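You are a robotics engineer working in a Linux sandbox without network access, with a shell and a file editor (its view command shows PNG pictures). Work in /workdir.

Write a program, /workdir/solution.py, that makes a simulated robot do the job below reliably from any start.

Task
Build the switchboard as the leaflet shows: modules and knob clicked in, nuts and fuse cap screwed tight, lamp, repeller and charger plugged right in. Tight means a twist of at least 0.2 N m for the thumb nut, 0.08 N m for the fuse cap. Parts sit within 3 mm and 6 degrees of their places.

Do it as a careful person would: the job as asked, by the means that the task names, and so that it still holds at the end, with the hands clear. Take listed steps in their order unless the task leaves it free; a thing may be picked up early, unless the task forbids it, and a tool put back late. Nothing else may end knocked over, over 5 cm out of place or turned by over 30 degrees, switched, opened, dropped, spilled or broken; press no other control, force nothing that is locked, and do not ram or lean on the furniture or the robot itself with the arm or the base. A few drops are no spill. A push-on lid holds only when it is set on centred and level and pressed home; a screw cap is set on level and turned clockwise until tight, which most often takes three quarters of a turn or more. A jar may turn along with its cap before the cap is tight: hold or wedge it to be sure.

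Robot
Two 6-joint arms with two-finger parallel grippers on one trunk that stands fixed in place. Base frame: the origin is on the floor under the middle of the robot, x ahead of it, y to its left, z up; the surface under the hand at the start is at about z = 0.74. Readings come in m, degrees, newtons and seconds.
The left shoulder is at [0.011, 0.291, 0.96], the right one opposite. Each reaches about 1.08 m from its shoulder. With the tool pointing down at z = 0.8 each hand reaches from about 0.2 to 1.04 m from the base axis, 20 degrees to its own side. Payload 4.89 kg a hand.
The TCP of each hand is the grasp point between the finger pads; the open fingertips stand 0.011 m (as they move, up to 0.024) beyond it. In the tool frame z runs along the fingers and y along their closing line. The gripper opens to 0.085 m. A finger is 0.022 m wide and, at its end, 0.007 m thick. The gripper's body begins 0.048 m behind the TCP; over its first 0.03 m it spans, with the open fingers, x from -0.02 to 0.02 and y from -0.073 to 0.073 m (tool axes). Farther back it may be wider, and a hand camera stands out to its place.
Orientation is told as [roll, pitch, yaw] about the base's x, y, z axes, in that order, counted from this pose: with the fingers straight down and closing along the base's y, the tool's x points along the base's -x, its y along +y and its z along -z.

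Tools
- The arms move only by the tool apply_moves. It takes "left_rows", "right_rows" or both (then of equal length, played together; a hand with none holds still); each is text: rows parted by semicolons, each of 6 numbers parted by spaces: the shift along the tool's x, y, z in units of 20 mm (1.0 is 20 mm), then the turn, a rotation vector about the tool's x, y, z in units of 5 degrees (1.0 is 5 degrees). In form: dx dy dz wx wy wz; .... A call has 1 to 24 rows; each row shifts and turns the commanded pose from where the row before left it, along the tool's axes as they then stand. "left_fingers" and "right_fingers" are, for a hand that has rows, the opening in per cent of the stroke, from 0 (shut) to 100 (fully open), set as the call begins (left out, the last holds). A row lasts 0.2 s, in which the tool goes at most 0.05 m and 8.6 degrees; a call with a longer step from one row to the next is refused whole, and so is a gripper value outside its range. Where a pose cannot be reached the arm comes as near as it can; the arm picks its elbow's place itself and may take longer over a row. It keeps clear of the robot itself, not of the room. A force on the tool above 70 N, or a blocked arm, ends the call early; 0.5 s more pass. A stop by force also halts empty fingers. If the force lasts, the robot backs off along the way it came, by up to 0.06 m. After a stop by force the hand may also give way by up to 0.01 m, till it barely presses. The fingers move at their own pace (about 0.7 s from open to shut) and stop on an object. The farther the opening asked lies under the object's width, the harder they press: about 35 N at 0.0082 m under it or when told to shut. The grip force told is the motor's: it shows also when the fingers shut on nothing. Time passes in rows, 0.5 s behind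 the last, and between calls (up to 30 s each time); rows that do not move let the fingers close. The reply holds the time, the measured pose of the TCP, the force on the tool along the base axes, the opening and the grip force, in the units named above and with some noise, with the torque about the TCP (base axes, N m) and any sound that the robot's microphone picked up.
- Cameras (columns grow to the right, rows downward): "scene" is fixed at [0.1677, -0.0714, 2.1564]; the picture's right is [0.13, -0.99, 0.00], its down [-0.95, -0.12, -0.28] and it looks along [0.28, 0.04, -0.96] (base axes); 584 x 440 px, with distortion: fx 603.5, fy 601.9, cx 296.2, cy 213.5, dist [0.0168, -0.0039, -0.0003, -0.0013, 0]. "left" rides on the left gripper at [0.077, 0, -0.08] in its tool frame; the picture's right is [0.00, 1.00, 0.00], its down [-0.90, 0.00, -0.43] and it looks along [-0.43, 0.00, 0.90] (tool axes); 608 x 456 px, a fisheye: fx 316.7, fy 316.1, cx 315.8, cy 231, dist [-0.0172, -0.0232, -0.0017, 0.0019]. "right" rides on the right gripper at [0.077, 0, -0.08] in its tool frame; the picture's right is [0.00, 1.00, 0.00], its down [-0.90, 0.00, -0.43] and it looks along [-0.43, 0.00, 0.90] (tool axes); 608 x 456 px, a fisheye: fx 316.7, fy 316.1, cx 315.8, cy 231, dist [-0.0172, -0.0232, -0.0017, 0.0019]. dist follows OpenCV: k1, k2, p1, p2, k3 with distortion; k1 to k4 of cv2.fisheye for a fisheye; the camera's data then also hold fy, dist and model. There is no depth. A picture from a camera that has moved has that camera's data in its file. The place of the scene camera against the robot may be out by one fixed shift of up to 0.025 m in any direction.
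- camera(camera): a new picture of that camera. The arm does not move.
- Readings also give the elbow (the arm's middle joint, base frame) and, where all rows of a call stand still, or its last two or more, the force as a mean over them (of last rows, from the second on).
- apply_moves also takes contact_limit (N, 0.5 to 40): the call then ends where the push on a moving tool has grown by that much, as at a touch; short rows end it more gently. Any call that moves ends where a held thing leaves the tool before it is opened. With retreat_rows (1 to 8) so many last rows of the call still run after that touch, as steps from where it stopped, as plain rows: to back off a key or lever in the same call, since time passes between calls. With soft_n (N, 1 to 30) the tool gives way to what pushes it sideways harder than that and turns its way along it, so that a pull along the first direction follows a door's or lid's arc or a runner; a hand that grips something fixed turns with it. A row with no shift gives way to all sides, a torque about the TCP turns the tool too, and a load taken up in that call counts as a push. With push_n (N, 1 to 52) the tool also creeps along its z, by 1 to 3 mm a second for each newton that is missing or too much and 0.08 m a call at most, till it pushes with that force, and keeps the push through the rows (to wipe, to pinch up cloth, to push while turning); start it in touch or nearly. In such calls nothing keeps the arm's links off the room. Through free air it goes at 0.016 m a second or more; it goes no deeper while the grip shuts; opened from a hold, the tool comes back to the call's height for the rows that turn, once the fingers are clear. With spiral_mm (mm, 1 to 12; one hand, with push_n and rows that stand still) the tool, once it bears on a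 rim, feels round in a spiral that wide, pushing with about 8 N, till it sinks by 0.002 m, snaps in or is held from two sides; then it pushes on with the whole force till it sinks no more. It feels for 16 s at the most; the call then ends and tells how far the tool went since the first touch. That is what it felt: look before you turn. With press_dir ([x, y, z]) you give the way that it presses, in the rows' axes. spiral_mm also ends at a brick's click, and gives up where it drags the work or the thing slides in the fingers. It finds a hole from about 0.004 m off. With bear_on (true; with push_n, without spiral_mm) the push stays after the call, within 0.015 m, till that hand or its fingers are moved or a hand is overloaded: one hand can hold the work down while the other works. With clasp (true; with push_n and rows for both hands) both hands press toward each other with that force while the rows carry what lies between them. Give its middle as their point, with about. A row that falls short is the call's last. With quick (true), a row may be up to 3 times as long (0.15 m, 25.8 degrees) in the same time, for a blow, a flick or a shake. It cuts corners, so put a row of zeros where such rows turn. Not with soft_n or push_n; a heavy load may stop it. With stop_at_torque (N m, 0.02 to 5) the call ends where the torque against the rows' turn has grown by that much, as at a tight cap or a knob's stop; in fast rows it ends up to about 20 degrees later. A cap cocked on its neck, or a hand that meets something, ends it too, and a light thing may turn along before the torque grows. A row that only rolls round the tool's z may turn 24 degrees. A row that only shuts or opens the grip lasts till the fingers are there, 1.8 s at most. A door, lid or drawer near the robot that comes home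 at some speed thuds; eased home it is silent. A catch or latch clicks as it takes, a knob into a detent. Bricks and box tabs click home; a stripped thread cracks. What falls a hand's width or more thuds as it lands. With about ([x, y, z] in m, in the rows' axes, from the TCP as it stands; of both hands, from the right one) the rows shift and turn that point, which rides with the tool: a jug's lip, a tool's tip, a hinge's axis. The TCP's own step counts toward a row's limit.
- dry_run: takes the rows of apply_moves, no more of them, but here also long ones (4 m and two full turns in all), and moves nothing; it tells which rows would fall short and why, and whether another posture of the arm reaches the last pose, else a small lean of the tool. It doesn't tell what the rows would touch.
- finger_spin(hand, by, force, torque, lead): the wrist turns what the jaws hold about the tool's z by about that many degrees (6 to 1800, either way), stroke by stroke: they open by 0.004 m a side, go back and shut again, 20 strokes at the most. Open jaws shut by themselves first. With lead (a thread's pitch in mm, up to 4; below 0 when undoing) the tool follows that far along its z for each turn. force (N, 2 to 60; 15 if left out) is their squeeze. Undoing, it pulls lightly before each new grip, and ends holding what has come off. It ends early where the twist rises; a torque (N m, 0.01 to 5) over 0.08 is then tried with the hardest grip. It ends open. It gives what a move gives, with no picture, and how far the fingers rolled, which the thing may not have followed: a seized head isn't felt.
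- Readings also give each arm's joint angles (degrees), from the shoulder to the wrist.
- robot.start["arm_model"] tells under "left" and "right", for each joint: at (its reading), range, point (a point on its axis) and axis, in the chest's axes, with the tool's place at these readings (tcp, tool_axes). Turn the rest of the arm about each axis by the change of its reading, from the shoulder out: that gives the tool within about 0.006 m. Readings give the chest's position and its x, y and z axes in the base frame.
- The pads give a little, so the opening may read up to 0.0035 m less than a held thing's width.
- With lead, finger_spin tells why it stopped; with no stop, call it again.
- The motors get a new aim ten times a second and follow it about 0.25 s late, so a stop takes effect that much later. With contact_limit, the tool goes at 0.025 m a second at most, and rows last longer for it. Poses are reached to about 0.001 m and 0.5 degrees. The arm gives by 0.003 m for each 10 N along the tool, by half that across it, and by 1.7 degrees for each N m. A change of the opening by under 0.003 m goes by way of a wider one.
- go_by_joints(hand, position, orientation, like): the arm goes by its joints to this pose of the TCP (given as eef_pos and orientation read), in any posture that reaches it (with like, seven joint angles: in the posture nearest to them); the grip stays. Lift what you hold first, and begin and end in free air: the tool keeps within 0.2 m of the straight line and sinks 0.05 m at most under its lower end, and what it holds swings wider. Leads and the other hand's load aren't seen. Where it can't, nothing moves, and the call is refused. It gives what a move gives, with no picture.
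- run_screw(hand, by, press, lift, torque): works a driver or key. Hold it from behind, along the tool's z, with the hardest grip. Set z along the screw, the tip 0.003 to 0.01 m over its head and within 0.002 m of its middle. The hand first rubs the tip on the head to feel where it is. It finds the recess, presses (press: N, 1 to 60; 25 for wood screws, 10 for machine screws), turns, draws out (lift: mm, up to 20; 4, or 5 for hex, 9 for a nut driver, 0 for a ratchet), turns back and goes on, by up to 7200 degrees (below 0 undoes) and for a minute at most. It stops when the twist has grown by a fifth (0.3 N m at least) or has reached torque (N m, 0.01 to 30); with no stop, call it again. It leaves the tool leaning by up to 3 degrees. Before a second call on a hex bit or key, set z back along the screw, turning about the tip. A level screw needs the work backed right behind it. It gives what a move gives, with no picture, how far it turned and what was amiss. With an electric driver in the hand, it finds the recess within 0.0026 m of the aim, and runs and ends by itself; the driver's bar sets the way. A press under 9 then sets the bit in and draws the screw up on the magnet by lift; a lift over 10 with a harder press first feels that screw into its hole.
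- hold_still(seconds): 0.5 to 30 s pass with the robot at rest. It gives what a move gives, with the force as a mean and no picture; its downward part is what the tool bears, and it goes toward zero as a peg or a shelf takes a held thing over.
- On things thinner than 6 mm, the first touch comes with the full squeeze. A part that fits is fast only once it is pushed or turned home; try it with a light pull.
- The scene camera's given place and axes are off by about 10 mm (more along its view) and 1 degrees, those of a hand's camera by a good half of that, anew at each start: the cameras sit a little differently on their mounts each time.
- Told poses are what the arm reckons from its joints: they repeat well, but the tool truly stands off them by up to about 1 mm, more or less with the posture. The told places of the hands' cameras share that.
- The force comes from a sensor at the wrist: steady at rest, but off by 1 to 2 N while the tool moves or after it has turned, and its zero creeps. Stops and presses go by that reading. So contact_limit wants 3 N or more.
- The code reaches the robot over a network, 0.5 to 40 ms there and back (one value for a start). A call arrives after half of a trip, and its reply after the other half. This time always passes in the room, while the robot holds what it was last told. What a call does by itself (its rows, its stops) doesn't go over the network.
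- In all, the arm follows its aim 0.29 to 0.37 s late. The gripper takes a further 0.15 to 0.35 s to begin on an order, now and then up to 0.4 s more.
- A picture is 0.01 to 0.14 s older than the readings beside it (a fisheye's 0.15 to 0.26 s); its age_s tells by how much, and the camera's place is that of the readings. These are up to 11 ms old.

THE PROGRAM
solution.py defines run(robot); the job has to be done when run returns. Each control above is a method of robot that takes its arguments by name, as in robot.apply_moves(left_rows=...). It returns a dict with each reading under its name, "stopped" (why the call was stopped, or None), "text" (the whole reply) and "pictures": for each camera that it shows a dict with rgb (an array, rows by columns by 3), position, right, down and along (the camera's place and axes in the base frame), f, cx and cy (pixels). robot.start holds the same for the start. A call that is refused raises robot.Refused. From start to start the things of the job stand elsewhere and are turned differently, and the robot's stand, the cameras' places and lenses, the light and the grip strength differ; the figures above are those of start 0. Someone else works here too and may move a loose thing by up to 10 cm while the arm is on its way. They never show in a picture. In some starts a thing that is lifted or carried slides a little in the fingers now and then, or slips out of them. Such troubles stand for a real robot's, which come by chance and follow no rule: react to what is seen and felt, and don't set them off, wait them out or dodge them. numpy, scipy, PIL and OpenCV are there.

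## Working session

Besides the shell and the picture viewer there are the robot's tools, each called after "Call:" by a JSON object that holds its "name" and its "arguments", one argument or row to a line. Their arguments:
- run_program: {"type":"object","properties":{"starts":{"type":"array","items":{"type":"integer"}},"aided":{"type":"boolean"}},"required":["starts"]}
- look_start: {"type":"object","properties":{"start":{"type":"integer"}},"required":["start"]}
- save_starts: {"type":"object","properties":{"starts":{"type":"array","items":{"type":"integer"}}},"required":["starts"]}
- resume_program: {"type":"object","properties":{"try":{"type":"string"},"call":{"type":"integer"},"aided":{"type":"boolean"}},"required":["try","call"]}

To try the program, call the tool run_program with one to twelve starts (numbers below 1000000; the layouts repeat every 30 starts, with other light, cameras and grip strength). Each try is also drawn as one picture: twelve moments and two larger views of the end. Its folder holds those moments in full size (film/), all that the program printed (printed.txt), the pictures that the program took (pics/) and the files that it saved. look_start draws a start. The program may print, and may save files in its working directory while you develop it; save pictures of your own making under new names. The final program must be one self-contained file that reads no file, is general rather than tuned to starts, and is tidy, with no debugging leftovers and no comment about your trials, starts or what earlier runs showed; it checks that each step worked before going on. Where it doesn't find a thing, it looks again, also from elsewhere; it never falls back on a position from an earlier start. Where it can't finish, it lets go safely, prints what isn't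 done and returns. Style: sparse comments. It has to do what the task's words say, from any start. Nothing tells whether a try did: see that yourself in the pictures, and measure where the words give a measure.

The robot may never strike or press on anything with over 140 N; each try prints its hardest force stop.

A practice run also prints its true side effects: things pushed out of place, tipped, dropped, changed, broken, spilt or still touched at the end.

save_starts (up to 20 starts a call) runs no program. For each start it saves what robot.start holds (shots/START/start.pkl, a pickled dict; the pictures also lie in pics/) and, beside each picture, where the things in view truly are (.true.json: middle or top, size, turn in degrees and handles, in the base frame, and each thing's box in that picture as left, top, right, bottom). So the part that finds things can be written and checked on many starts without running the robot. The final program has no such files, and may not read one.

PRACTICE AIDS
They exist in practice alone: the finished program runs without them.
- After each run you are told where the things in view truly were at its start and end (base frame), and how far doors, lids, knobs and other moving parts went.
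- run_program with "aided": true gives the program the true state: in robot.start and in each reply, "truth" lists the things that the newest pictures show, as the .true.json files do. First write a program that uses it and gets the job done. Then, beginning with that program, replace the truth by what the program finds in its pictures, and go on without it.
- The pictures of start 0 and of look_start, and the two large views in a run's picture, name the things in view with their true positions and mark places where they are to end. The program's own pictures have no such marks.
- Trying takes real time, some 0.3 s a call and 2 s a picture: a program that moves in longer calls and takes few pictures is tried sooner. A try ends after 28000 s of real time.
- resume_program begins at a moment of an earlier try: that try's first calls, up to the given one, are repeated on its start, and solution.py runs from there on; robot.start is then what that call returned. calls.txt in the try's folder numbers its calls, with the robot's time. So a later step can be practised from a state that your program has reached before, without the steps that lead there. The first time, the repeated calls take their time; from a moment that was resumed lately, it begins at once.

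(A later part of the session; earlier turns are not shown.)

Call:
{"name": "run_program", "arguments": {
  "starts": [16,17,18,19,20,21,22,23,24,25,26,27],
  "aided": true
}}

```text
start 16: the program ran to its end; ended at 78 s after 55 calls; force stops 0; side effects: none; picture: runs/009_start16/film.png
truly, at the start (base frame, m): surface box middle [0.665, -0.047, 0.777], turned -84.0 degrees; module grid middle [0.44, 0.31, 0.752], turned 100.0 degrees; cover plate middle [0.785, 0.266, 0.758], turned -177.0 degrees; cartridge fuse middle [0.481, -0.564, 0.752], turned 177.0 degrees; socket module middle [0.688, -0.27, 0.764], turned -90.0 degrees; switch module middle [0.601, -0.235, 0.766], turned 111.0 degrees; switch module middle [0.575, -0.302, 0.766], turned -86.0 degrees; socket module middle [0.688, -0.345, 0.764], turned -90.0 degrees; fuse module middle [0.603, -0.343, 0.77], turned -90.0 degrees; pilot module middle [0.603, -0.387, 0.765], turned -90.0 degrees; dimmer module middle [0.603, -0.431, 0.771], turned -90.0 degrees; switch module middle [0.533, -0.557, 0.758], turned 132.0 degrees; socket module middle [0.688, -0.42, 0.764], turned -90.0 degrees; thumb nut middle [0.41, -0.26, 0.747], turned -114.0 degrees; thumb nut middle [0.49, -0.347, 0.755], turned -97.0 degrees; fuse cap middle [0.456, -0.406, 0.751], turned -91.0 degrees
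truly, at the end (base frame, m): surface box middle [0.665, -0.047, 0.777], turned -84.0 degrees; module grid middle [0.44, 0.31, 0.752], turned 100.0 degrees; cover plate middle [0.785, 0.266, 0.758], turned -177.0 degrees; cartridge fuse middle [0.481, -0.564, 0.752], turned 177.0 degrees; socket module middle [0.688, -0.27, 0.764], turned -90.0 degrees; switch module middle [0.601, -0.235, 0.766], turned 111.0 degrees; switch module middle [0.575, -0.302, 0.766], turned -86.0 degrees; socket module middle [0.688, -0.345, 0.764], turned -90.0 degrees; fuse module middle [0.603, -0.343, 0.77], turned -90.0 degrees; pilot module middle [0.603, -0.387, 0.765], turned -90.0 degrees; dimmer module middle [0.603, -0.431, 0.771], turned -90.0 degrees; switch module middle [0.533, -0.557, 0.758], turned 132.0 degrees; socket module middle [0.688, -0.42, 0.764], turned -90.0 degrees; thumb nut middle [0.41, -0.26, 0.747], turned -114.0 degrees; thumb nut middle [0.49, -0.347, 0.755], turned -97.0 degrees; fuse cap middle [0.456, -0.406, 0.751], turned -91.0 degrees

start 17: the program ran to its end; ended at 75 s after 55 calls; force stops 0; side effects: none; picture: runs/009_start17/film.png
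truly, at the start (base frame, m): surface box middle [0.527, 0.034, 0.777], turned 13.0 degrees; module grid middle [0.541, 0.355, 0.759], turned -102.0 degrees; cover plate middle [0.702, 0.321, 0.772], turned -102.0 degrees; cartridge fuse middle [0.481, -0.408, 0.752], turned -177.0 degrees; socket module middle [0.688, -0.17, 0.764], turned -90.0 degrees; switch module middle [0.603, -0.155, 0.766], turned -90.0 degrees; switch module middle [0.603, -0.199, 0.766], turned -90.0 degrees; socket module middle [0.688, -0.245, 0.764], turned -90.0 degrees; fuse module middle [0.603, -0.243, 0.77], turned -90.0 degrees; pilot module middle [0.603, -0.287, 0.765], turned -90.0 degrees; dimmer module middle [0.551, -0.353, 0.771], turned -51.0 degrees; switch module middle [0.599, -0.427, 0.758], turned 109.0 degrees; socket module middle [0.688, -0.32, 0.764], turned -90.0 degrees; thumb nut middle [0.49, -0.131, 0.755], turned 97.0 degrees; thumb nut middle [0.523, -0.225, 0.755], turned -90.0 degrees; fuse cap middle [0.492, -0.314, 0.76], turned -1.0 degrees
truly, at the end (base frame, m): surface box middle [0.527, 0.034, 0.777], turned 13.0 degrees; module grid middle [0.541, 0.355, 0.759], turned -102.0 degrees; cover plate middle [0.702, 0.321, 0.772], turned -102.0 degrees; cartridge fuse middle [0.481, -0.408, 0.752], turned -177.0 degrees; socket module middle [0.688, -0.17, 0.764], turned -90.0 degrees; switch module middle [0.603, -0.155, 0.766], turned -90.0 degrees; switch module middle [0.603, -0.199, 0.766], turned -90.0 degrees; socket module middle [0.688, -0.245, 0.764], turned -90.0 degrees; fuse module middle [0.603, -0.243, 0.77], turned -90.0 degrees; pilot module middle [0.603, -0.287, 0.765], turned -90.0 degrees; dimmer module middle [0.551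, -0.353, 0.771], turned -51.0 degrees; switch module middle [0.599, -0.427, 0.758], turned 109.0 degrees; socket module middle [0.688, -0.32, 0.764], turned -90.0 degrees; thumb nut middle [0.49, -0.131, 0.755], turned 97.0 degrees; thumb nut middle [0.523, -0.225, 0.755], turned -90.0 degrees; fuse cap middle [0.492, -0.314, 0.76], turned -1.0 degrees

start 18: the program ran to its end; ended at 70 s after 51 calls; force stops 0; side effects: none; picture: runs/009_start18/film.png
truly, at the start (base frame, m): surface box middle [0.466, 0.041, 0.777], turned -146.0 degrees; module grid middle [0.486, 0.357, 0.757], turned -45.0 degrees; cover plate middle [0.722, 0.347, 0.772], turned -88.0 degrees; cartridge fuse middle [0.33, -0.342, 0.752], turned 120.0 degrees; socket module middle [0.708, -0.158, 0.764], turned -77.0 degrees; switch module middle [0.603, -0.155, 0.766], turned -90.0 degrees; switch module middle [0.603, -0.199, 0.766], turned -90.0 degrees; socket module middle [0.698, -0.229, 0.764], turned 110.0 degrees; fuse module middle [0.603, -0.243, 0.77], turned -90.0 degrees; pilot module middle [0.603, -0.287, 0.765], turned -90.0 degrees; dimmer module middle [0.617, -0.332, 0.771], turned -90.0 degrees; switch module middle [0.573, -0.434, 0.758], turned -68.0 degrees; socket module middle [0.688, -0.32, 0.764], turned -90.0 degrees; thumb nut middle [0.533, -0.135, 0.755], turned 179.0 degrees; thumb nut middle [0.532, -0.209, 0.755], turned -69.0 degrees; fuse cap middle [0.404, -0.348, 0.752], turned -12.0 degrees
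truly, at the end (base frame, m): surface box middle [0.466, 0.041, 0.777], turned -146.0 degrees; module grid middle [0.486, 0.357, 0.757], turned -45.0 degrees; cover plate middle [0.722, 0.347, 0.772], turned -88.0 degrees; cartridge fuse middle [0.33, -0.342, 0.752], turned 120.0 degrees; socket module middle [0.708, -0.158, 0.764], turned -77.0 degrees; switch module middle [0.603, -0.155, 0.766], turned -90.0 degrees; switch module middle [0.603, -0.199, 0.766], turned -90.0 degrees; socket module middle [0.698, -0.229, 0.764], turned 110.0 degrees; fuse module middle [0.603, -0.243, 0.77], turned -90.0 degrees; pilot module middle [0.603, -0.287, 0.765], turned -90.0 degrees; dimmer module middle [0.617, -0.332, 0.771], turned -90.0 degrees; switch module middle [0.573, -0.434, 0.758], turned -68.0 degrees; socket module middle [0.688, -0.32, 0.764], turned -90.0 degrees; thumb nut middle [0.533, -0.135, 0.755], turned 179.0 degrees; thumb nut middle [0.532, -0.209, 0.755], turned -69.0 degrees; fuse cap middle [0.404, -0.348, 0.752], turned -12.0 degrees

start 19: the program ran to its end; ended at 77 s after 55 calls; force stops 0; side effects: none; picture: runs/009_start19/film.png
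truly, at the start (base frame, m): surface box middle [0.607, 0.035, 0.777], turned -150.0 degrees; module grid middle [0.526, 0.36, 0.755], turned 36.0 degrees; cover plate middle [0.772, 0.346, 0.772], turned -88.0 degrees; cartridge fuse middle [0.56, -0.485, 0.752], turned -94.0 degrees; socket module middle [0.738, -0.17, 0.764], turned -90.0 degrees; switch module middle [0.653, -0.155, 0.766], turned -90.0 degrees; switch module middle [0.653, -0.199, 0.766], turned -90.0 degrees; socket module middle [0.738, -0.245, 0.764], turned -90.0 degrees; fuse module middle [0.653, -0.243, 0.77], turned -90.0 degrees; pilot module middle [0.653, -0.287, 0.765], turned -90.0 degrees; dimmer module middle [0.643, -0.344, 0.771], turned -157.0 degrees; switch module middle [0.653, -0.489, 0.758], turned -174.0 degrees; socket module middle [0.769, -0.363, 0.764], turned -106.0 degrees; thumb nut middle [0.534, -0.147, 0.755], turned 135.0 degrees; thumb nut middle [0.537, -0.215, 0.755], turned 177.0 degrees; fuse cap middle [0.59, -0.363, 0.76], turned -147.0 degrees
truly, at the end (base frame, m): surface box middle [0.607, 0.035, 0.777], turned -150.0 degrees; module grid middle [0.526, 0.36, 0.755], turned 36.0 degrees; cover plate middle [0.772, 0.346, 0.772], turned -88.0 degrees; cartridge fuse middle [0.56, -0.485, 0.752], turned -94.0 degrees; socket module middle [0.738, -0.17, 0.764], turned -90.0 degrees; switch module middle [0.653, -0.155, 0.766], turned -90.0 degrees; switch module middle [0.653, -0.199, 0.766], turned -90.0 degrees; socket module middle [0.738, -0.245, 0.764], turned -90.0 degrees; fuse module middle [0.653, -0.243, 0.77], turned -90.0 degrees; pilot module middle [0.653, -0.287, 0.765], turned -90.0 degrees; dimmer module middle [0.643,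 -0.344, 0.771], turned -157.0 degrees; switch module middle [0.653, -0.489, 0.758], turned -174.0 degrees; socket module middle [0.769, -0.363, 0.764], turned -106.0 degrees; thumb nut middle [0.534, -0.147, 0.755], turned 135.0 degrees; thumb nut middle [0.537, -0.215, 0.755], turned 177.0 degrees; fuse cap middle [0.59, -0.363, 0.76], turned -147.0 degrees

start 20: the program ran to its end; ended at 75 s after 55 calls; force stops 0; side effects: none; picture: runs/009_start20/film.png
truly, at the start (base frame, m): surface box middle [0.612, 0.025, 0.777], turned -5.0 degrees; module grid middle [0.492, 0.329, 0.756], turned 10.0 degrees; cover plate middle [0.683, 0.345, 0.772], turned -78.0 degrees; cartridge fuse middle [0.493, -0.371, 0.76], turned 178.0 degrees; socket module middle [0.691, -0.119, 0.762], turned 163.0 degrees; switch module middle [0.58, -0.143, 0.766], turned 113.0 degrees; switch module middle [0.603, -0.199, 0.766], turned -90.0 degrees; socket module middle [0.688, -0.245, 0.764], turned -90.0 degrees; fuse module middle [0.603, -0.243, 0.77], turned -90.0 degrees; pilot module middle [0.603, -0.287, 0.765], turned -90.0 degrees; dimmer module middle [0.603, -0.331, 0.771], turned -90.0 degrees; switch module middle [0.667, -0.481, 0.758], turned 147.0 degrees; socket module middle [0.688, -0.32, 0.764], turned -90.0 degrees; thumb nut middle [0.407, -0.122, 0.747], turned -71.0 degrees; thumb nut middle [0.529, -0.236, 0.755], turned -159.0 degrees; fuse cap middle [0.417, -0.216, 0.752], turned -160.0 degrees
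truly, at the end (base frame, m): surface box middle [0.612, 0.025, 0.777], turned -5.0 degrees; module grid middle [0.492, 0.329, 0.756], turned 10.0 degrees; cover plate middle [0.683, 0.345, 0.772], turned -78.0 degrees; cartridge fuse middle [0.493, -0.371, 0.76], turned 178.0 degrees; socket module middle [0.691, -0.119, 0.762], turned 163.0 degrees; switch module middle [0.58, -0.143, 0.766], turned 113.0 degrees; switch module middle [0.603, -0.199, 0.766], turned -90.0 degrees; socket module middle [0.688, -0.245, 0.764], turned -90.0 degrees; fuse module middle [0.603, -0.243, 0.77], turned -90.0 degrees; pilot module middle [0.603, -0.287, 0.765], turned -90.0 degrees; dimmer module middle [0.603, -0.331, 0.771], turned -90.0 degrees; switch module middle [0.667, -0.481, 0.758], turned 147.0 degrees; socket module middle [0.688, -0.32, 0.764], turned -90.0 degrees; thumb nut middle [0.407, -0.122, 0.747], turned -71.0 degrees; thumb nut middle [0.529, -0.236, 0.755], turned -159.0 degrees; fuse cap middle [0.417, -0.216, 0.752], turned -160.0 degrees

start 21: the program ran to its end; ended at 76 s after 53 calls; force stops 0; side effects: none; picture: runs/009_start21/film.png
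truly, at the start (base frame, m): surface box middle [0.579, -0.014, 0.777], turned -24.0 degrees; module grid middle [0.482, 0.345, 0.756], turned -152.0 degrees; cover plate middle [0.687, 0.319, 0.772], turned -93.0 degrees; cartridge fuse middle [0.41, -0.474, 0.752], turned 75.0 degrees; socket module middle [0.688, -0.199, 0.764], turned -134.0 degrees; switch module middle [0.608, -0.193, 0.766], turned 4.0 degrees; switch module middle [0.603, -0.249, 0.766], turned -90.0 degrees; socket module middle [0.688, -0.295, 0.764], turned -90.0 degrees; fuse module middle [0.603, -0.293, 0.77], turned -90.0 degrees; pilot module middle [0.603, -0.337, 0.765], turned -90.0 degrees; dimmer module middle [0.626, -0.38, 0.771], turned -89.0 degrees; switch module middle [0.596, -0.49, 0.758], turned -64.0 degrees; socket module middle [0.688, -0.37, 0.764], turned -90.0 degrees; thumb nut middle [0.426, -0.179, 0.747], turned 30.0 degrees; thumb nut middle [0.505, -0.293, 0.755], turned 76.0 degrees; fuse cap middle [0.523, -0.365, 0.76], turned -90.0 degrees
truly, at the end (base frame, m): surface box middle [0.579, -0.014, 0.777], turned -24.0 degrees; module grid middle [0.482, 0.345, 0.756], turned -152.0 degrees; cover plate middle [0.687, 0.319, 0.772], turned -93.0 degrees; cartridge fuse middle [0.41, -0.474, 0.752], turned 75.0 degrees; socket module middle [0.688, -0.199, 0.764], turned -134.0 degrees; switch module middle [0.608, -0.193, 0.766], turned 4.0 degrees; switch module middle [0.603, -0.249, 0.766], turned -90.0 degrees; socket module middle [0.688, -0.295, 0.764], turned -90.0 degrees; fuse module middle [0.603, -0.293, 0.77], turned -90.0 degrees; pilot module middle [0.603, -0.337, 0.765], turned -90.0 degrees; dimmer module middle [0.626, -0.38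, 0.771], turned -89.0 degrees; switch module middle [0.596, -0.49, 0.758], turned -64.0 degrees; socket module middle [0.688, -0.37, 0.764], turned -90.0 degrees; thumb nut middle [0.426, -0.179, 0.747], turned 30.0 degrees; thumb nut middle [0.505, -0.293, 0.755], turned 76.0 degrees; fuse cap middle [0.523, -0.365, 0.76], turned -90.0 degrees

start 22: the program ran to its end; ended at 76 s after 55 calls; force stops 0; side effects: none; picture: runs/009_start22/film.png
truly, at the start (base frame, m): surface box middle [0.587, 0.034, 0.777], turned 18.0 degrees; module grid middle [0.522, 0.346, 0.754], turned 176.0 degrees; cover plate middle [0.775, 0.335, 0.772], turned -90.0 degrees; cartridge fuse middle [0.536, -0.368, 0.76], turned -8.0 degrees; socket module middle [0.724, -0.163, 0.764], turned -11.0 degrees; switch module middle [0.632, -0.144, 0.766], turned -50.0 degrees; switch module middle [0.653, -0.199, 0.766], turned -90.0 degrees; socket module middle [0.721, -0.241, 0.764], turned -136.0 degrees; fuse module middle [0.653, -0.243, 0.77], turned -90.0 degrees; pilot module middle [0.594, -0.298, 0.765], turned 134.0 degrees; dimmer module middle [0.637, -0.349, 0.771], turned 83.0 degrees; switch module middle [0.69, -0.453, 0.758], turned -2.0 degrees; socket module middle [0.738, -0.32, 0.764], turned -90.0 degrees; thumb nut middle [0.419, -0.134, 0.747], turned -150.0 degrees; thumb nut middle [0.509, -0.181, 0.747], turned -137.0 degrees; fuse cap middle [0.379, -0.266, 0.752], turned -113.0 degrees
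truly, at the end (base frame, m): surface box middle [0.587, 0.034, 0.777], turned 18.0 degrees; module grid middle [0.522, 0.346, 0.754], turned 176.0 degrees; cover plate middle [0.775, 0.335, 0.772], turned -90.0 degrees; cartridge fuse middle [0.536, -0.368, 0.76], turned -8.0 degrees; socket module middle [0.724, -0.163, 0.764], turned -11.0 degrees; switch module middle [0.632, -0.144, 0.766], turned -50.0 degrees; switch module middle [0.653, -0.199, 0.766], turned -90.0 degrees; socket module middle [0.721, -0.241, 0.764], turned -136.0 degrees; fuse module middle [0.653, -0.243, 0.77], turned -90.0 degrees; pilot module middle [0.594, -0.298, 0.765], turned 134.0 degrees; dimmer module middle [0.637, -0.349, 0.771], turned 83.0 degrees; switch module middle [0.69, -0.453, 0.758], turned -2.0 degrees; socket module middle [0.738, -0.32, 0.764], turned -90.0 degrees; thumb nut middle [0.419, -0.134, 0.747], turned -150.0 degrees; thumb nut middle [0.509, -0.181, 0.747], turned -137.0 degrees; fuse cap middle [0.379, -0.266, 0.752], turned -113.0 degrees

start 23: the program ran to its end; ended at 78 s after 55 calls; force stops 0; side effects: none; picture: runs/009_start23/film.png
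truly, at the start (base frame, m): surface box middle [0.593, 0.029, 0.777], turned 177.0 degrees; module grid middle [0.528, 0.319, 0.756], turned -174.0 degrees; cover plate middle [0.724, 0.331, 0.772], turned -91.0 degrees; cartridge fuse middle [0.492, -0.405, 0.752], turned 171.0 degrees; socket module middle [0.717, -0.117, 0.762], turned 75.0 degrees; switch module middle [0.603, -0.155, 0.766], turned -90.0 degrees; switch module middle [0.603, -0.199, 0.766], turned -90.0 degrees; socket module middle [0.688, -0.245, 0.764], turned -90.0 degrees; fuse module middle [0.603, -0.243, 0.77], turned -90.0 degrees; pilot module middle [0.603, -0.287, 0.765], turned -90.0 degrees; dimmer module middle [0.615, -0.35, 0.771], turned 176.0 degrees; switch module middle [0.555, -0.464, 0.758], turned 173.0 degrees; socket module middle [0.688, -0.32, 0.764], turned -90.0 degrees; thumb nut middle [0.494, -0.162, 0.755], turned 3.0 degrees; thumb nut middle [0.55, -0.229, 0.755], turned 1.0 degrees; fuse cap middle [0.488, -0.302, 0.76], turned -84.0 degrees
truly, at the end (base frame, m): surface box middle [0.593, 0.029, 0.777], turned 177.0 degrees; module grid middle [0.528, 0.319, 0.756], turned -174.0 degrees; cover plate middle [0.724, 0.331, 0.772], turned -91.0 degrees; cartridge fuse middle [0.492, -0.405, 0.752], turned 171.0 degrees; socket module middle [0.717, -0.117, 0.762], turned 75.0 degrees; switch module middle [0.603, -0.155, 0.766], turned -90.0 degrees; switch module middle [0.603, -0.199, 0.766], turned -90.0 degrees; socket module middle [0.688, -0.245, 0.764], turned -90.0 degrees; fuse module middle [0.603, -0.243, 0.77], turned -90.0 degrees; pilot module middle [0.603, -0.287, 0.765], turned -90.0 degrees; dimmer module middle [0.615, -0.35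, 0.771], turned 176.0 degrees; switch module middle [0.555, -0.464, 0.758], turned 173.0 degrees; socket module middle [0.688, -0.32, 0.764], turned -90.0 degrees; thumb nut middle [0.494, -0.162, 0.755], turned 3.0 degrees; thumb nut middle [0.55, -0.229, 0.755], turned 1.0 degrees; fuse cap middle [0.488, -0.302, 0.76], turned -84.0 degrees

start 24: the program ran to its end; ended at 78 s after 55 calls; force stops 0; side effects: none; picture: runs/009_start24/film.png
truly, at the start (base frame, m): surface box middle [0.643, 0.049, 0.777], turned -94.0 degrees; module grid middle [0.439, 0.259, 0.75], turned 99.0 degrees; cover plate middle [0.689, 0.388, 0.772], turned -83.0 degrees; cartridge fuse middle [0.42, -0.312, 0.752], turned -135.0 degrees; socket module middle [0.673, -0.117, 0.762], turned 176.0 degrees; switch module middle [0.603, -0.155, 0.766], turned -90.0 degrees; switch module middle [0.603, -0.199, 0.766], turned -90.0 degrees; socket module middle [0.688, -0.245, 0.764], turned -90.0 degrees; fuse module middle [0.603, -0.243, 0.77], turned -90.0 degrees; pilot module middle [0.603, -0.287, 0.765], turned -90.0 degrees; dimmer module middle [0.603, -0.331, 0.771], turned -90.0 degrees; switch module middle [0.577, -0.443, 0.758], turned -62.0 degrees; socket module middle [0.688, -0.32, 0.764], turned -90.0 degrees; thumb nut middle [0.549, -0.121, 0.749], turned -80.0 degrees; thumb nut middle [0.436, -0.137, 0.747], turned -39.0 degrees; fuse cap middle [0.526, -0.296, 0.76], turned -166.0 degrees
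truly, at the end (base frame, m): surface box middle [0.643, 0.049, 0.777], turned -94.0 degrees; module grid middle [0.439, 0.259, 0.75], turned 99.0 degrees; cover plate middle [0.689, 0.388, 0.772], turned -83.0 degrees; cartridge fuse middle [0.42, -0.312, 0.752], turned -135.0 degrees; socket module middle [0.673, -0.117, 0.762], turned 176.0 degrees; switch module middle [0.603, -0.155, 0.766], turned -90.0 degrees; switch module middle [0.603, -0.199, 0.766], turned -90.0 degrees; socket module middle [0.688, -0.245, 0.764], turned -90.0 degrees; fuse module middle [0.603, -0.243, 0.77], turned -90.0 degrees; pilot module middle [0.603, -0.287, 0.765], turned -90.0 degrees; dimmer module middle [0.603, -0.331, 0.771], turned -90.0 degrees; switch module middle [0.577, -0.443, 0.758], turned -62.0 degrees; socket module middle [0.688, -0.32, 0.764], turned -90.0 degrees; thumb nut middle [0.549, -0.121, 0.749], turned -80.0 degrees; thumb nut middle [0.436, -0.137, 0.747], turned -39.0 degrees; fuse cap middle [0.526, -0.296, 0.76], turned -166.0 degrees

start 25: the program ran to its end; ended at 76 s after 55 calls; force stops 0; side effects: none; picture: runs/009_start25/film.png
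truly, at the start (base frame, m): surface box middle [0.635, 0.039, 0.777], turned 148.0 degrees; module grid middle [0.575, 0.313, 0.756], turned 180.0 degrees; cover plate middle [0.768, 0.349, 0.772], turned -87.0 degrees; cartridge fuse middle [0.529, -0.42, 0.752], turned 59.0 degrees; socket module middle [0.717, -0.171, 0.764], turned -106.0 degrees; switch module middle [0.653, -0.155, 0.766], turned -90.0 degrees; switch module middle [0.625, -0.194, 0.766], turned -88.0 degrees; socket module middle [0.738, -0.245, 0.764], turned -90.0 degrees; fuse module middle [0.653, -0.243, 0.77], turned -90.0 degrees; pilot module middle [0.653, -0.287, 0.765], turned -90.0 degrees; dimmer module middle [0.653, -0.331, 0.771], turned -90.0 degrees; switch module middle [0.628, -0.386, 0.766], turned -12.0 degrees; socket module middle [0.738, -0.32, 0.764], turned -90.0 degrees; thumb nut middle [0.509, -0.218, 0.747], turned 125.0 degrees; thumb nut middle [0.573, -0.225, 0.755], turned -90.0 degrees; fuse cap middle [0.547, -0.334, 0.76], turned 8.0 degrees
truly, at the end (base frame, m): surface box middle [0.635, 0.039, 0.777], turned 148.0 degrees; module grid middle [0.575, 0.313, 0.756], turned 180.0 degrees; cover plate middle [0.768, 0.349, 0.772], turned -87.0 degrees; cartridge fuse middle [0.529, -0.42, 0.752], turned 59.0 degrees; socket module middle [0.717, -0.171, 0.764], turned -106.0 degrees; switch module middle [0.653, -0.155, 0.766], turned -90.0 degrees; switch module middle [0.625, -0.194, 0.766], turned -88.0 degrees; socket module middle [0.738, -0.245, 0.764], turned -90.0 degrees; fuse module middle [0.653, -0.243, 0.77], turned -90.0 degrees; pilot module middle [0.653, -0.287, 0.765], turned -90.0 degrees; dimmer module middle [0.653, -0.331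, 0.771], turned -90.0 degrees; switch module middle [0.628, -0.386, 0.766], turned -12.0 degrees; socket module middle [0.738, -0.32, 0.764], turned -90.0 degrees; thumb nut middle [0.509, -0.218, 0.747], turned 125.0 degrees; thumb nut middle [0.573, -0.225, 0.755], turned -90.0 degrees; fuse cap middle [0.547, -0.334, 0.76], turned 8.0 degrees

start 26: the program ran to its end; ended at 76 s after 55 calls; force stops 0; side effects: none; picture: runs/009_start26/film.png
truly, at the start (base frame, m): surface box middle [0.574, -0.078, 0.777], turned 12.0 degrees; module grid middle [0.482, 0.252, 0.756], turned 6.0 degrees; cover plate middle [0.711, 0.194, 0.772], turned -97.0 degrees; cartridge fuse middle [0.542, -0.451, 0.76], turned 57.0 degrees; socket module middle [0.677, -0.249, 0.764], turned 76.0 degrees; switch module middle [0.603, -0.255, 0.766], turned -90.0 degrees; switch module middle [0.603, -0.299, 0.766], turned -90.0 degrees; socket module middle [0.688, -0.345, 0.764], turned -90.0 degrees; fuse module middle [0.603, -0.343, 0.77], turned -90.0 degrees; pilot module middle [0.603, -0.387, 0.765], turned -90.0 degrees; dimmer module middle [0.603, -0.431, 0.771], turned -90.0 degrees; switch module middle [0.594, -0.481, 0.766], turned -144.0 degrees; socket module middle [0.688, -0.42, 0.764], turned -90.0 degrees; thumb nut middle [0.392, -0.306, 0.747], turned 95.0 degrees; thumb nut middle [0.523, -0.325, 0.755], turned -90.0 degrees; fuse cap middle [0.485, -0.389, 0.76], turned 111.0 degrees
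truly, at the end (base frame, m): surface box middle [0.574, -0.078, 0.777], turned 12.0 degrees; module grid middle [0.482, 0.252, 0.756], turned 6.0 degrees; cover plate middle [0.711, 0.194, 0.772], turned -97.0 degrees; cartridge fuse middle [0.542, -0.451, 0.76], turned 57.0 degrees; socket module middle [0.677, -0.249, 0.764], turned 76.0 degrees; switch module middle [0.603, -0.255, 0.766], turned -90.0 degrees; switch module middle [0.603, -0.299, 0.766], turned -90.0 degrees; socket module middle [0.688, -0.345, 0.764], turned -90.0 degrees; fuse module middle [0.603, -0.343, 0.77], turned -90.0 degrees; pilot module middle [0.603, -0.387, 0.765], turned -90.0 degrees; dimmer module middle [0.603, -0.431, 0.771], turned -90.0 degrees; switch module middle [0.594, -0.481, 0.766], turned -144.0 degrees; socket module middle [0.688, -0.42, 0.764], turned -90.0 degrees; thumb nut middle [0.392, -0.306, 0.747], turned 95.0 degrees; thumb nut middle [0.523, -0.325, 0.755], turned -90.0 degrees; fuse cap middle [0.485, -0.389, 0.76], turned 111.0 degrees

start 27: the program ran to its end; ended at 80 s after 55 calls; force stops 0; side effects: none; picture: runs/009_start27/film.png
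truly, at the start (base frame, m): surface box middle [0.408, 0.01, 0.777], turned 89.0 degrees; module grid middle [0.513, 0.332, 0.759], turned -45.0 degrees; cover plate middle [0.816, 0.353, 0.758], turned 18.0 degrees; cartridge fuse middle [0.503, -0.359, 0.76], turned -28.0 degrees; socket module middle [0.688, -0.17, 0.764], turned -90.0 degrees; switch module middle [0.568, -0.117, 0.763], turned 42.0 degrees; switch module middle [0.603, -0.199, 0.766], turned -90.0 degrees; socket module middle [0.688, -0.245, 0.764], turned -90.0 degrees; fuse module middle [0.603, -0.243, 0.77], turned -90.0 degrees; pilot module middle [0.603, -0.287, 0.765], turned -90.0 degrees; dimmer module middle [0.603, -0.331, 0.771], turned -90.0 degrees; switch module middle [0.614, -0.423, 0.758], turned 6.0 degrees; socket module middle [0.688, -0.32, 0.764], turned -90.0 degrees; thumb nut middle [0.534, -0.204, 0.755], turned -67.0 degrees; thumb nut middle [0.332, -0.155, 0.747], turned 54.0 degrees; fuse cap middle [0.495, -0.324, 0.76], turned -98.0 degrees
truly, at the end (base frame, m): surface box middle [0.408, 0.01, 0.777], turned 89.0 degrees; module grid middle [0.513, 0.332, 0.759], turned -45.0 degrees; cover plate middle [0.816, 0.353, 0.758], turned 18.0 degrees; cartridge fuse middle [0.503, -0.359, 0.76], turned -28.0 degrees; socket module middle [0.688, -0.17, 0.764], turned -90.0 degrees; switch module middle [0.568, -0.117, 0.763], turned 42.0 degrees; switch module middle [0.603, -0.199, 0.766], turned -90.0 degrees; socket module middle [0.688, -0.245, 0.764], turned -90.0 degrees; fuse module middle [0.603, -0.243, 0.77], turned -90.0 degrees; pilot module middle [0.603, -0.287, 0.765], turned -90.0 degrees; dimmer module middle [0.603, -0.331, 0.771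], turned -90.0 degrees; switch module middle [0.614, -0.423, 0.758], turned 6.0 degrees; socket module middle [0.688, -0.32, 0.764], turned -90.0 degrees; thumb nut middle [0.534, -0.204, 0.755], turned -67.0 degrees; thumb nut middle [0.332, -0.155, 0.747], turned 54.0 degrees; fuse cap middle [0.495, -0.324, 0.76], turned -98.0 degrees
```

Call:
{"name": "run_program", "arguments": {
  "starts": [28,29],
  "aided": true
}}

```text
start 28: the program ran to its end; ended at 77 s after 55 calls; force stops 0; side effects: none; picture: runs/010_start28/film.png
truly, at the start (base frame, m): surface box middle [0.547, 0.043, 0.777], turned 14.0 degrees; module grid middle [0.493, 0.347, 0.758], turned 122.0 degrees; cover plate middle [0.719, 0.338, 0.772], turned -93.0 degrees; cartridge fuse middle [0.521, -0.356, 0.76], turned -170.0 degrees; socket module middle [0.707, -0.134, 0.764], turned -103.0 degrees; switch module middle [0.593, -0.135, 0.766], turned -180.0 degrees; switch module middle [0.603, -0.199, 0.766], turned -90.0 degrees; socket module middle [0.688, -0.245, 0.764], turned -90.0 degrees; fuse module middle [0.603, -0.243, 0.77], turned -90.0 degrees; pilot module middle [0.603, -0.287, 0.765], turned -90.0 degrees; dimmer module middle [0.625, -0.331, 0.771], turned 65.0 degrees; switch module middle [0.561, -0.432, 0.762], turned 0.0 degrees; socket module middle [0.688, -0.32, 0.764], turned -90.0 degrees; thumb nut middle [0.532, -0.133, 0.755], turned 54.0 degrees; thumb nut middle [0.476, -0.216, 0.751], turned -124.0 degrees; fuse cap middle [0.523, -0.315, 0.76], turned -90.0 degrees
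truly, at the end (base frame, m): surface box middle [0.547, 0.043, 0.777], turned 14.0 degrees; module grid middle [0.493, 0.347, 0.758], turned 122.0 degrees; cover plate middle [0.719, 0.338, 0.772], turned -93.0 degrees; cartridge fuse middle [0.521, -0.356, 0.76], turned -170.0 degrees; socket module middle [0.707, -0.134, 0.764], turned -103.0 degrees; switch module middle [0.593, -0.135, 0.766], turned -180.0 degrees; switch module middle [0.603, -0.199, 0.766], turned -90.0 degrees; socket module middle [0.688, -0.245, 0.764], turned -90.0 degrees; fuse module middle [0.603, -0.243, 0.77], turned -90.0 degrees; pilot module middle [0.603, -0.287, 0.765], turned -90.0 degrees; dimmer module middle [0.625, -0.331, 0.771], turned 65.0 degrees; switch module middle [0.561, -0.432, 0.762], turned 0.0 degrees; socket module middle [0.688, -0.32, 0.764], turned -90.0 degrees; thumb nut middle [0.532, -0.133, 0.755], turned 54.0 degrees; thumb nut middle [0.476, -0.216, 0.751], turned -124.0 degrees; fuse cap middle [0.523, -0.315, 0.76], turned -90.0 degrees

start 29: the program ran to its end; ended at 74 s after 55 calls; force stops 0; side effects: none; picture: runs/010_start29/film.png
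truly, at the start (base frame, m): surface box middle [0.659, -0.017, 0.777], turned 0.0 degrees; module grid middle [0.542, 0.263, 0.756], turned -177.0 degrees; cover plate middle [0.735, 0.369, 0.772], turned -71.0 degrees; cartridge fuse middle [0.596, -0.459, 0.752], turned 27.0 degrees; socket module middle [0.738, -0.22, 0.764], turned -90.0 degrees; switch module middle [0.637, -0.141, 0.751], turned -83.0 degrees; switch module middle [0.653, -0.249, 0.766], turned -90.0 degrees; socket module middle [0.738, -0.295, 0.764], turned -90.0 degrees; fuse module middle [0.653, -0.293, 0.77], turned -90.0 degrees; pilot module middle [0.653, -0.337, 0.765], turned -90.0 degrees; dimmer module middle [0.653, -0.381, 0.771], turned -90.0 degrees; switch module middle [0.64, -0.524, 0.758], turned 25.0 degrees; socket module middle [0.738, -0.37, 0.764], turned -90.0 degrees; thumb nut middle [0.489, -0.202, 0.747], turned 100.0 degrees; thumb nut middle [0.599, -0.262, 0.755], turned 162.0 degrees; fuse cap middle [0.599, -0.346, 0.76], turned 18.0 degrees
truly, at the end (base frame, m): surface box middle [0.659, -0.017, 0.777], turned 0.0 degrees; module grid middle [0.542, 0.263, 0.756], turned -177.0 degrees; cover plate middle [0.735, 0.369, 0.772], turned -71.0 degrees; cartridge fuse middle [0.596, -0.459, 0.752], turned 27.0 degrees; socket module middle [0.738, -0.22, 0.764], turned -90.0 degrees; switch module middle [0.637, -0.141, 0.751], turned -83.0 degrees; switch module middle [0.653, -0.249, 0.766], turned -90.0 degrees; socket module middle [0.738, -0.295, 0.764], turned -90.0 degrees; fuse module middle [0.653, -0.293, 0.77], turned -90.0 degrees; pilot module middle [0.653, -0.337, 0.765], turned -90.0 degrees; dimmer module middle [0.653, -0.381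, 0.771], turned -90.0 degrees; switch module middle [0.64, -0.524, 0.758], turned 25.0 degrees; socket module middle [0.738, -0.37, 0.764], turned -90.0 degrees; thumb nut middle [0.489, -0.202, 0.747], turned 100.0 degrees; thumb nut middle [0.599, -0.262, 0.755], turned 162.0 degrees; fuse cap middle [0.599, -0.346, 0.76], turned 18.0 degrees
```

```bash
cd /workdir; ls -la . src dev view | head -150
```

```text
.:
total 56
drwxr-xr-x  9 agent agent  4096 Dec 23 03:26 .
drwxr-xr-x 22 root  root   4096 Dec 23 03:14 ..
drwxr-xr-x  2 agent agent  4096 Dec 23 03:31 dev
drwxr-xr-x  2 agent agent  4096 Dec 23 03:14 pics
drwxr-xr-x 36 agent agent  4096 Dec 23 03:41 runs
drwxr-xr-x 32 agent agent  4096 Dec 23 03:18 shots
-rw-r--r--  1 agent agent 15932 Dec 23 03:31 solution.py
drwxr-xr-x  2 agent agent  4096 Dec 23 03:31 src
drwxr-xr-x  3 agent agent  4096 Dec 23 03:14 start0
drwxr-xr-x  2 agent agent  4096 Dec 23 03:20 view

dev:
total 37636
drwxr-xr-x 2 agent agent     4096 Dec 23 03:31 .
drwxr-xr-x 9 agent agent     4096 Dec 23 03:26 ..
-rw-r--r-- 1 agent agent     1584 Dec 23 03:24 ba.py
-rw-r--r-- 1 agent agent     1621 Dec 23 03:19 base0.py
-rw-r--r-- 1 agent agent 38479284 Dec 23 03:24 close0.pkl
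-rw-r--r-- 1 agent agent     1760 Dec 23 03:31 collect.py
-rw-r--r-- 1 agent agent     5589 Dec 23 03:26 dimfit.py
-rw-r--r-- 1 agent agent     1909 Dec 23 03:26 fit1.py
-rw-r--r-- 1 agent agent     2188 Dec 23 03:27 fit2.py
-rw-r--r-- 1 agent agent      293 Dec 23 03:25 he0.pkl
-rw-r--r-- 1 agent agent      293 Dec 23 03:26 he1.pkl
-rw-r--r-- 1 agent agent      293 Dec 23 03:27 he2.pkl
-rw-r--r-- 1 agent agent      801 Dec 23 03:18 mont.py
-rw-r--r-- 1 agent agent     1629 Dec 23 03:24 vis0.py

src:
total 24
drwxr-xr-x 2 agent agent 4096 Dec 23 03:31 .
drwxr-xr-x 9 agent agent 4096 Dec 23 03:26 ..
-rw-r--r-- 1 agent agent 7620 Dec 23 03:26 a_geom.py
-rw-r--r-- 1 agent agent 6552 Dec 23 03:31 d_arm.py

view:
total 21440
drwxr-xr-x 2 agent agent    4096 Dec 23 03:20 .
drwxr-xr-x 9 agent agent    4096 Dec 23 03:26 ..
-rw-r--r-- 1 agent agent 2262243 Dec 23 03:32 a.png
-rw-r--r-- 1 agent agent 4887158 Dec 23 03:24 b.png
-rw-r--r-- 1 agent agent 2569199 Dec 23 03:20 l0.png
-rw-r--r-- 1 agent agent 2415444 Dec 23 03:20 l1.png
-rw-r--r-- 1 agent agent 2456125 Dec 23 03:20 l2.png
-rw-r--r-- 1 agent agent 2439621 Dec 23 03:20 l3.png
-rw-r--r-- 1 agent agent 2524116 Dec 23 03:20 l4.png
-rw-r--r-- 1 agent agent 2372545 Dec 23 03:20 l5.png
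```

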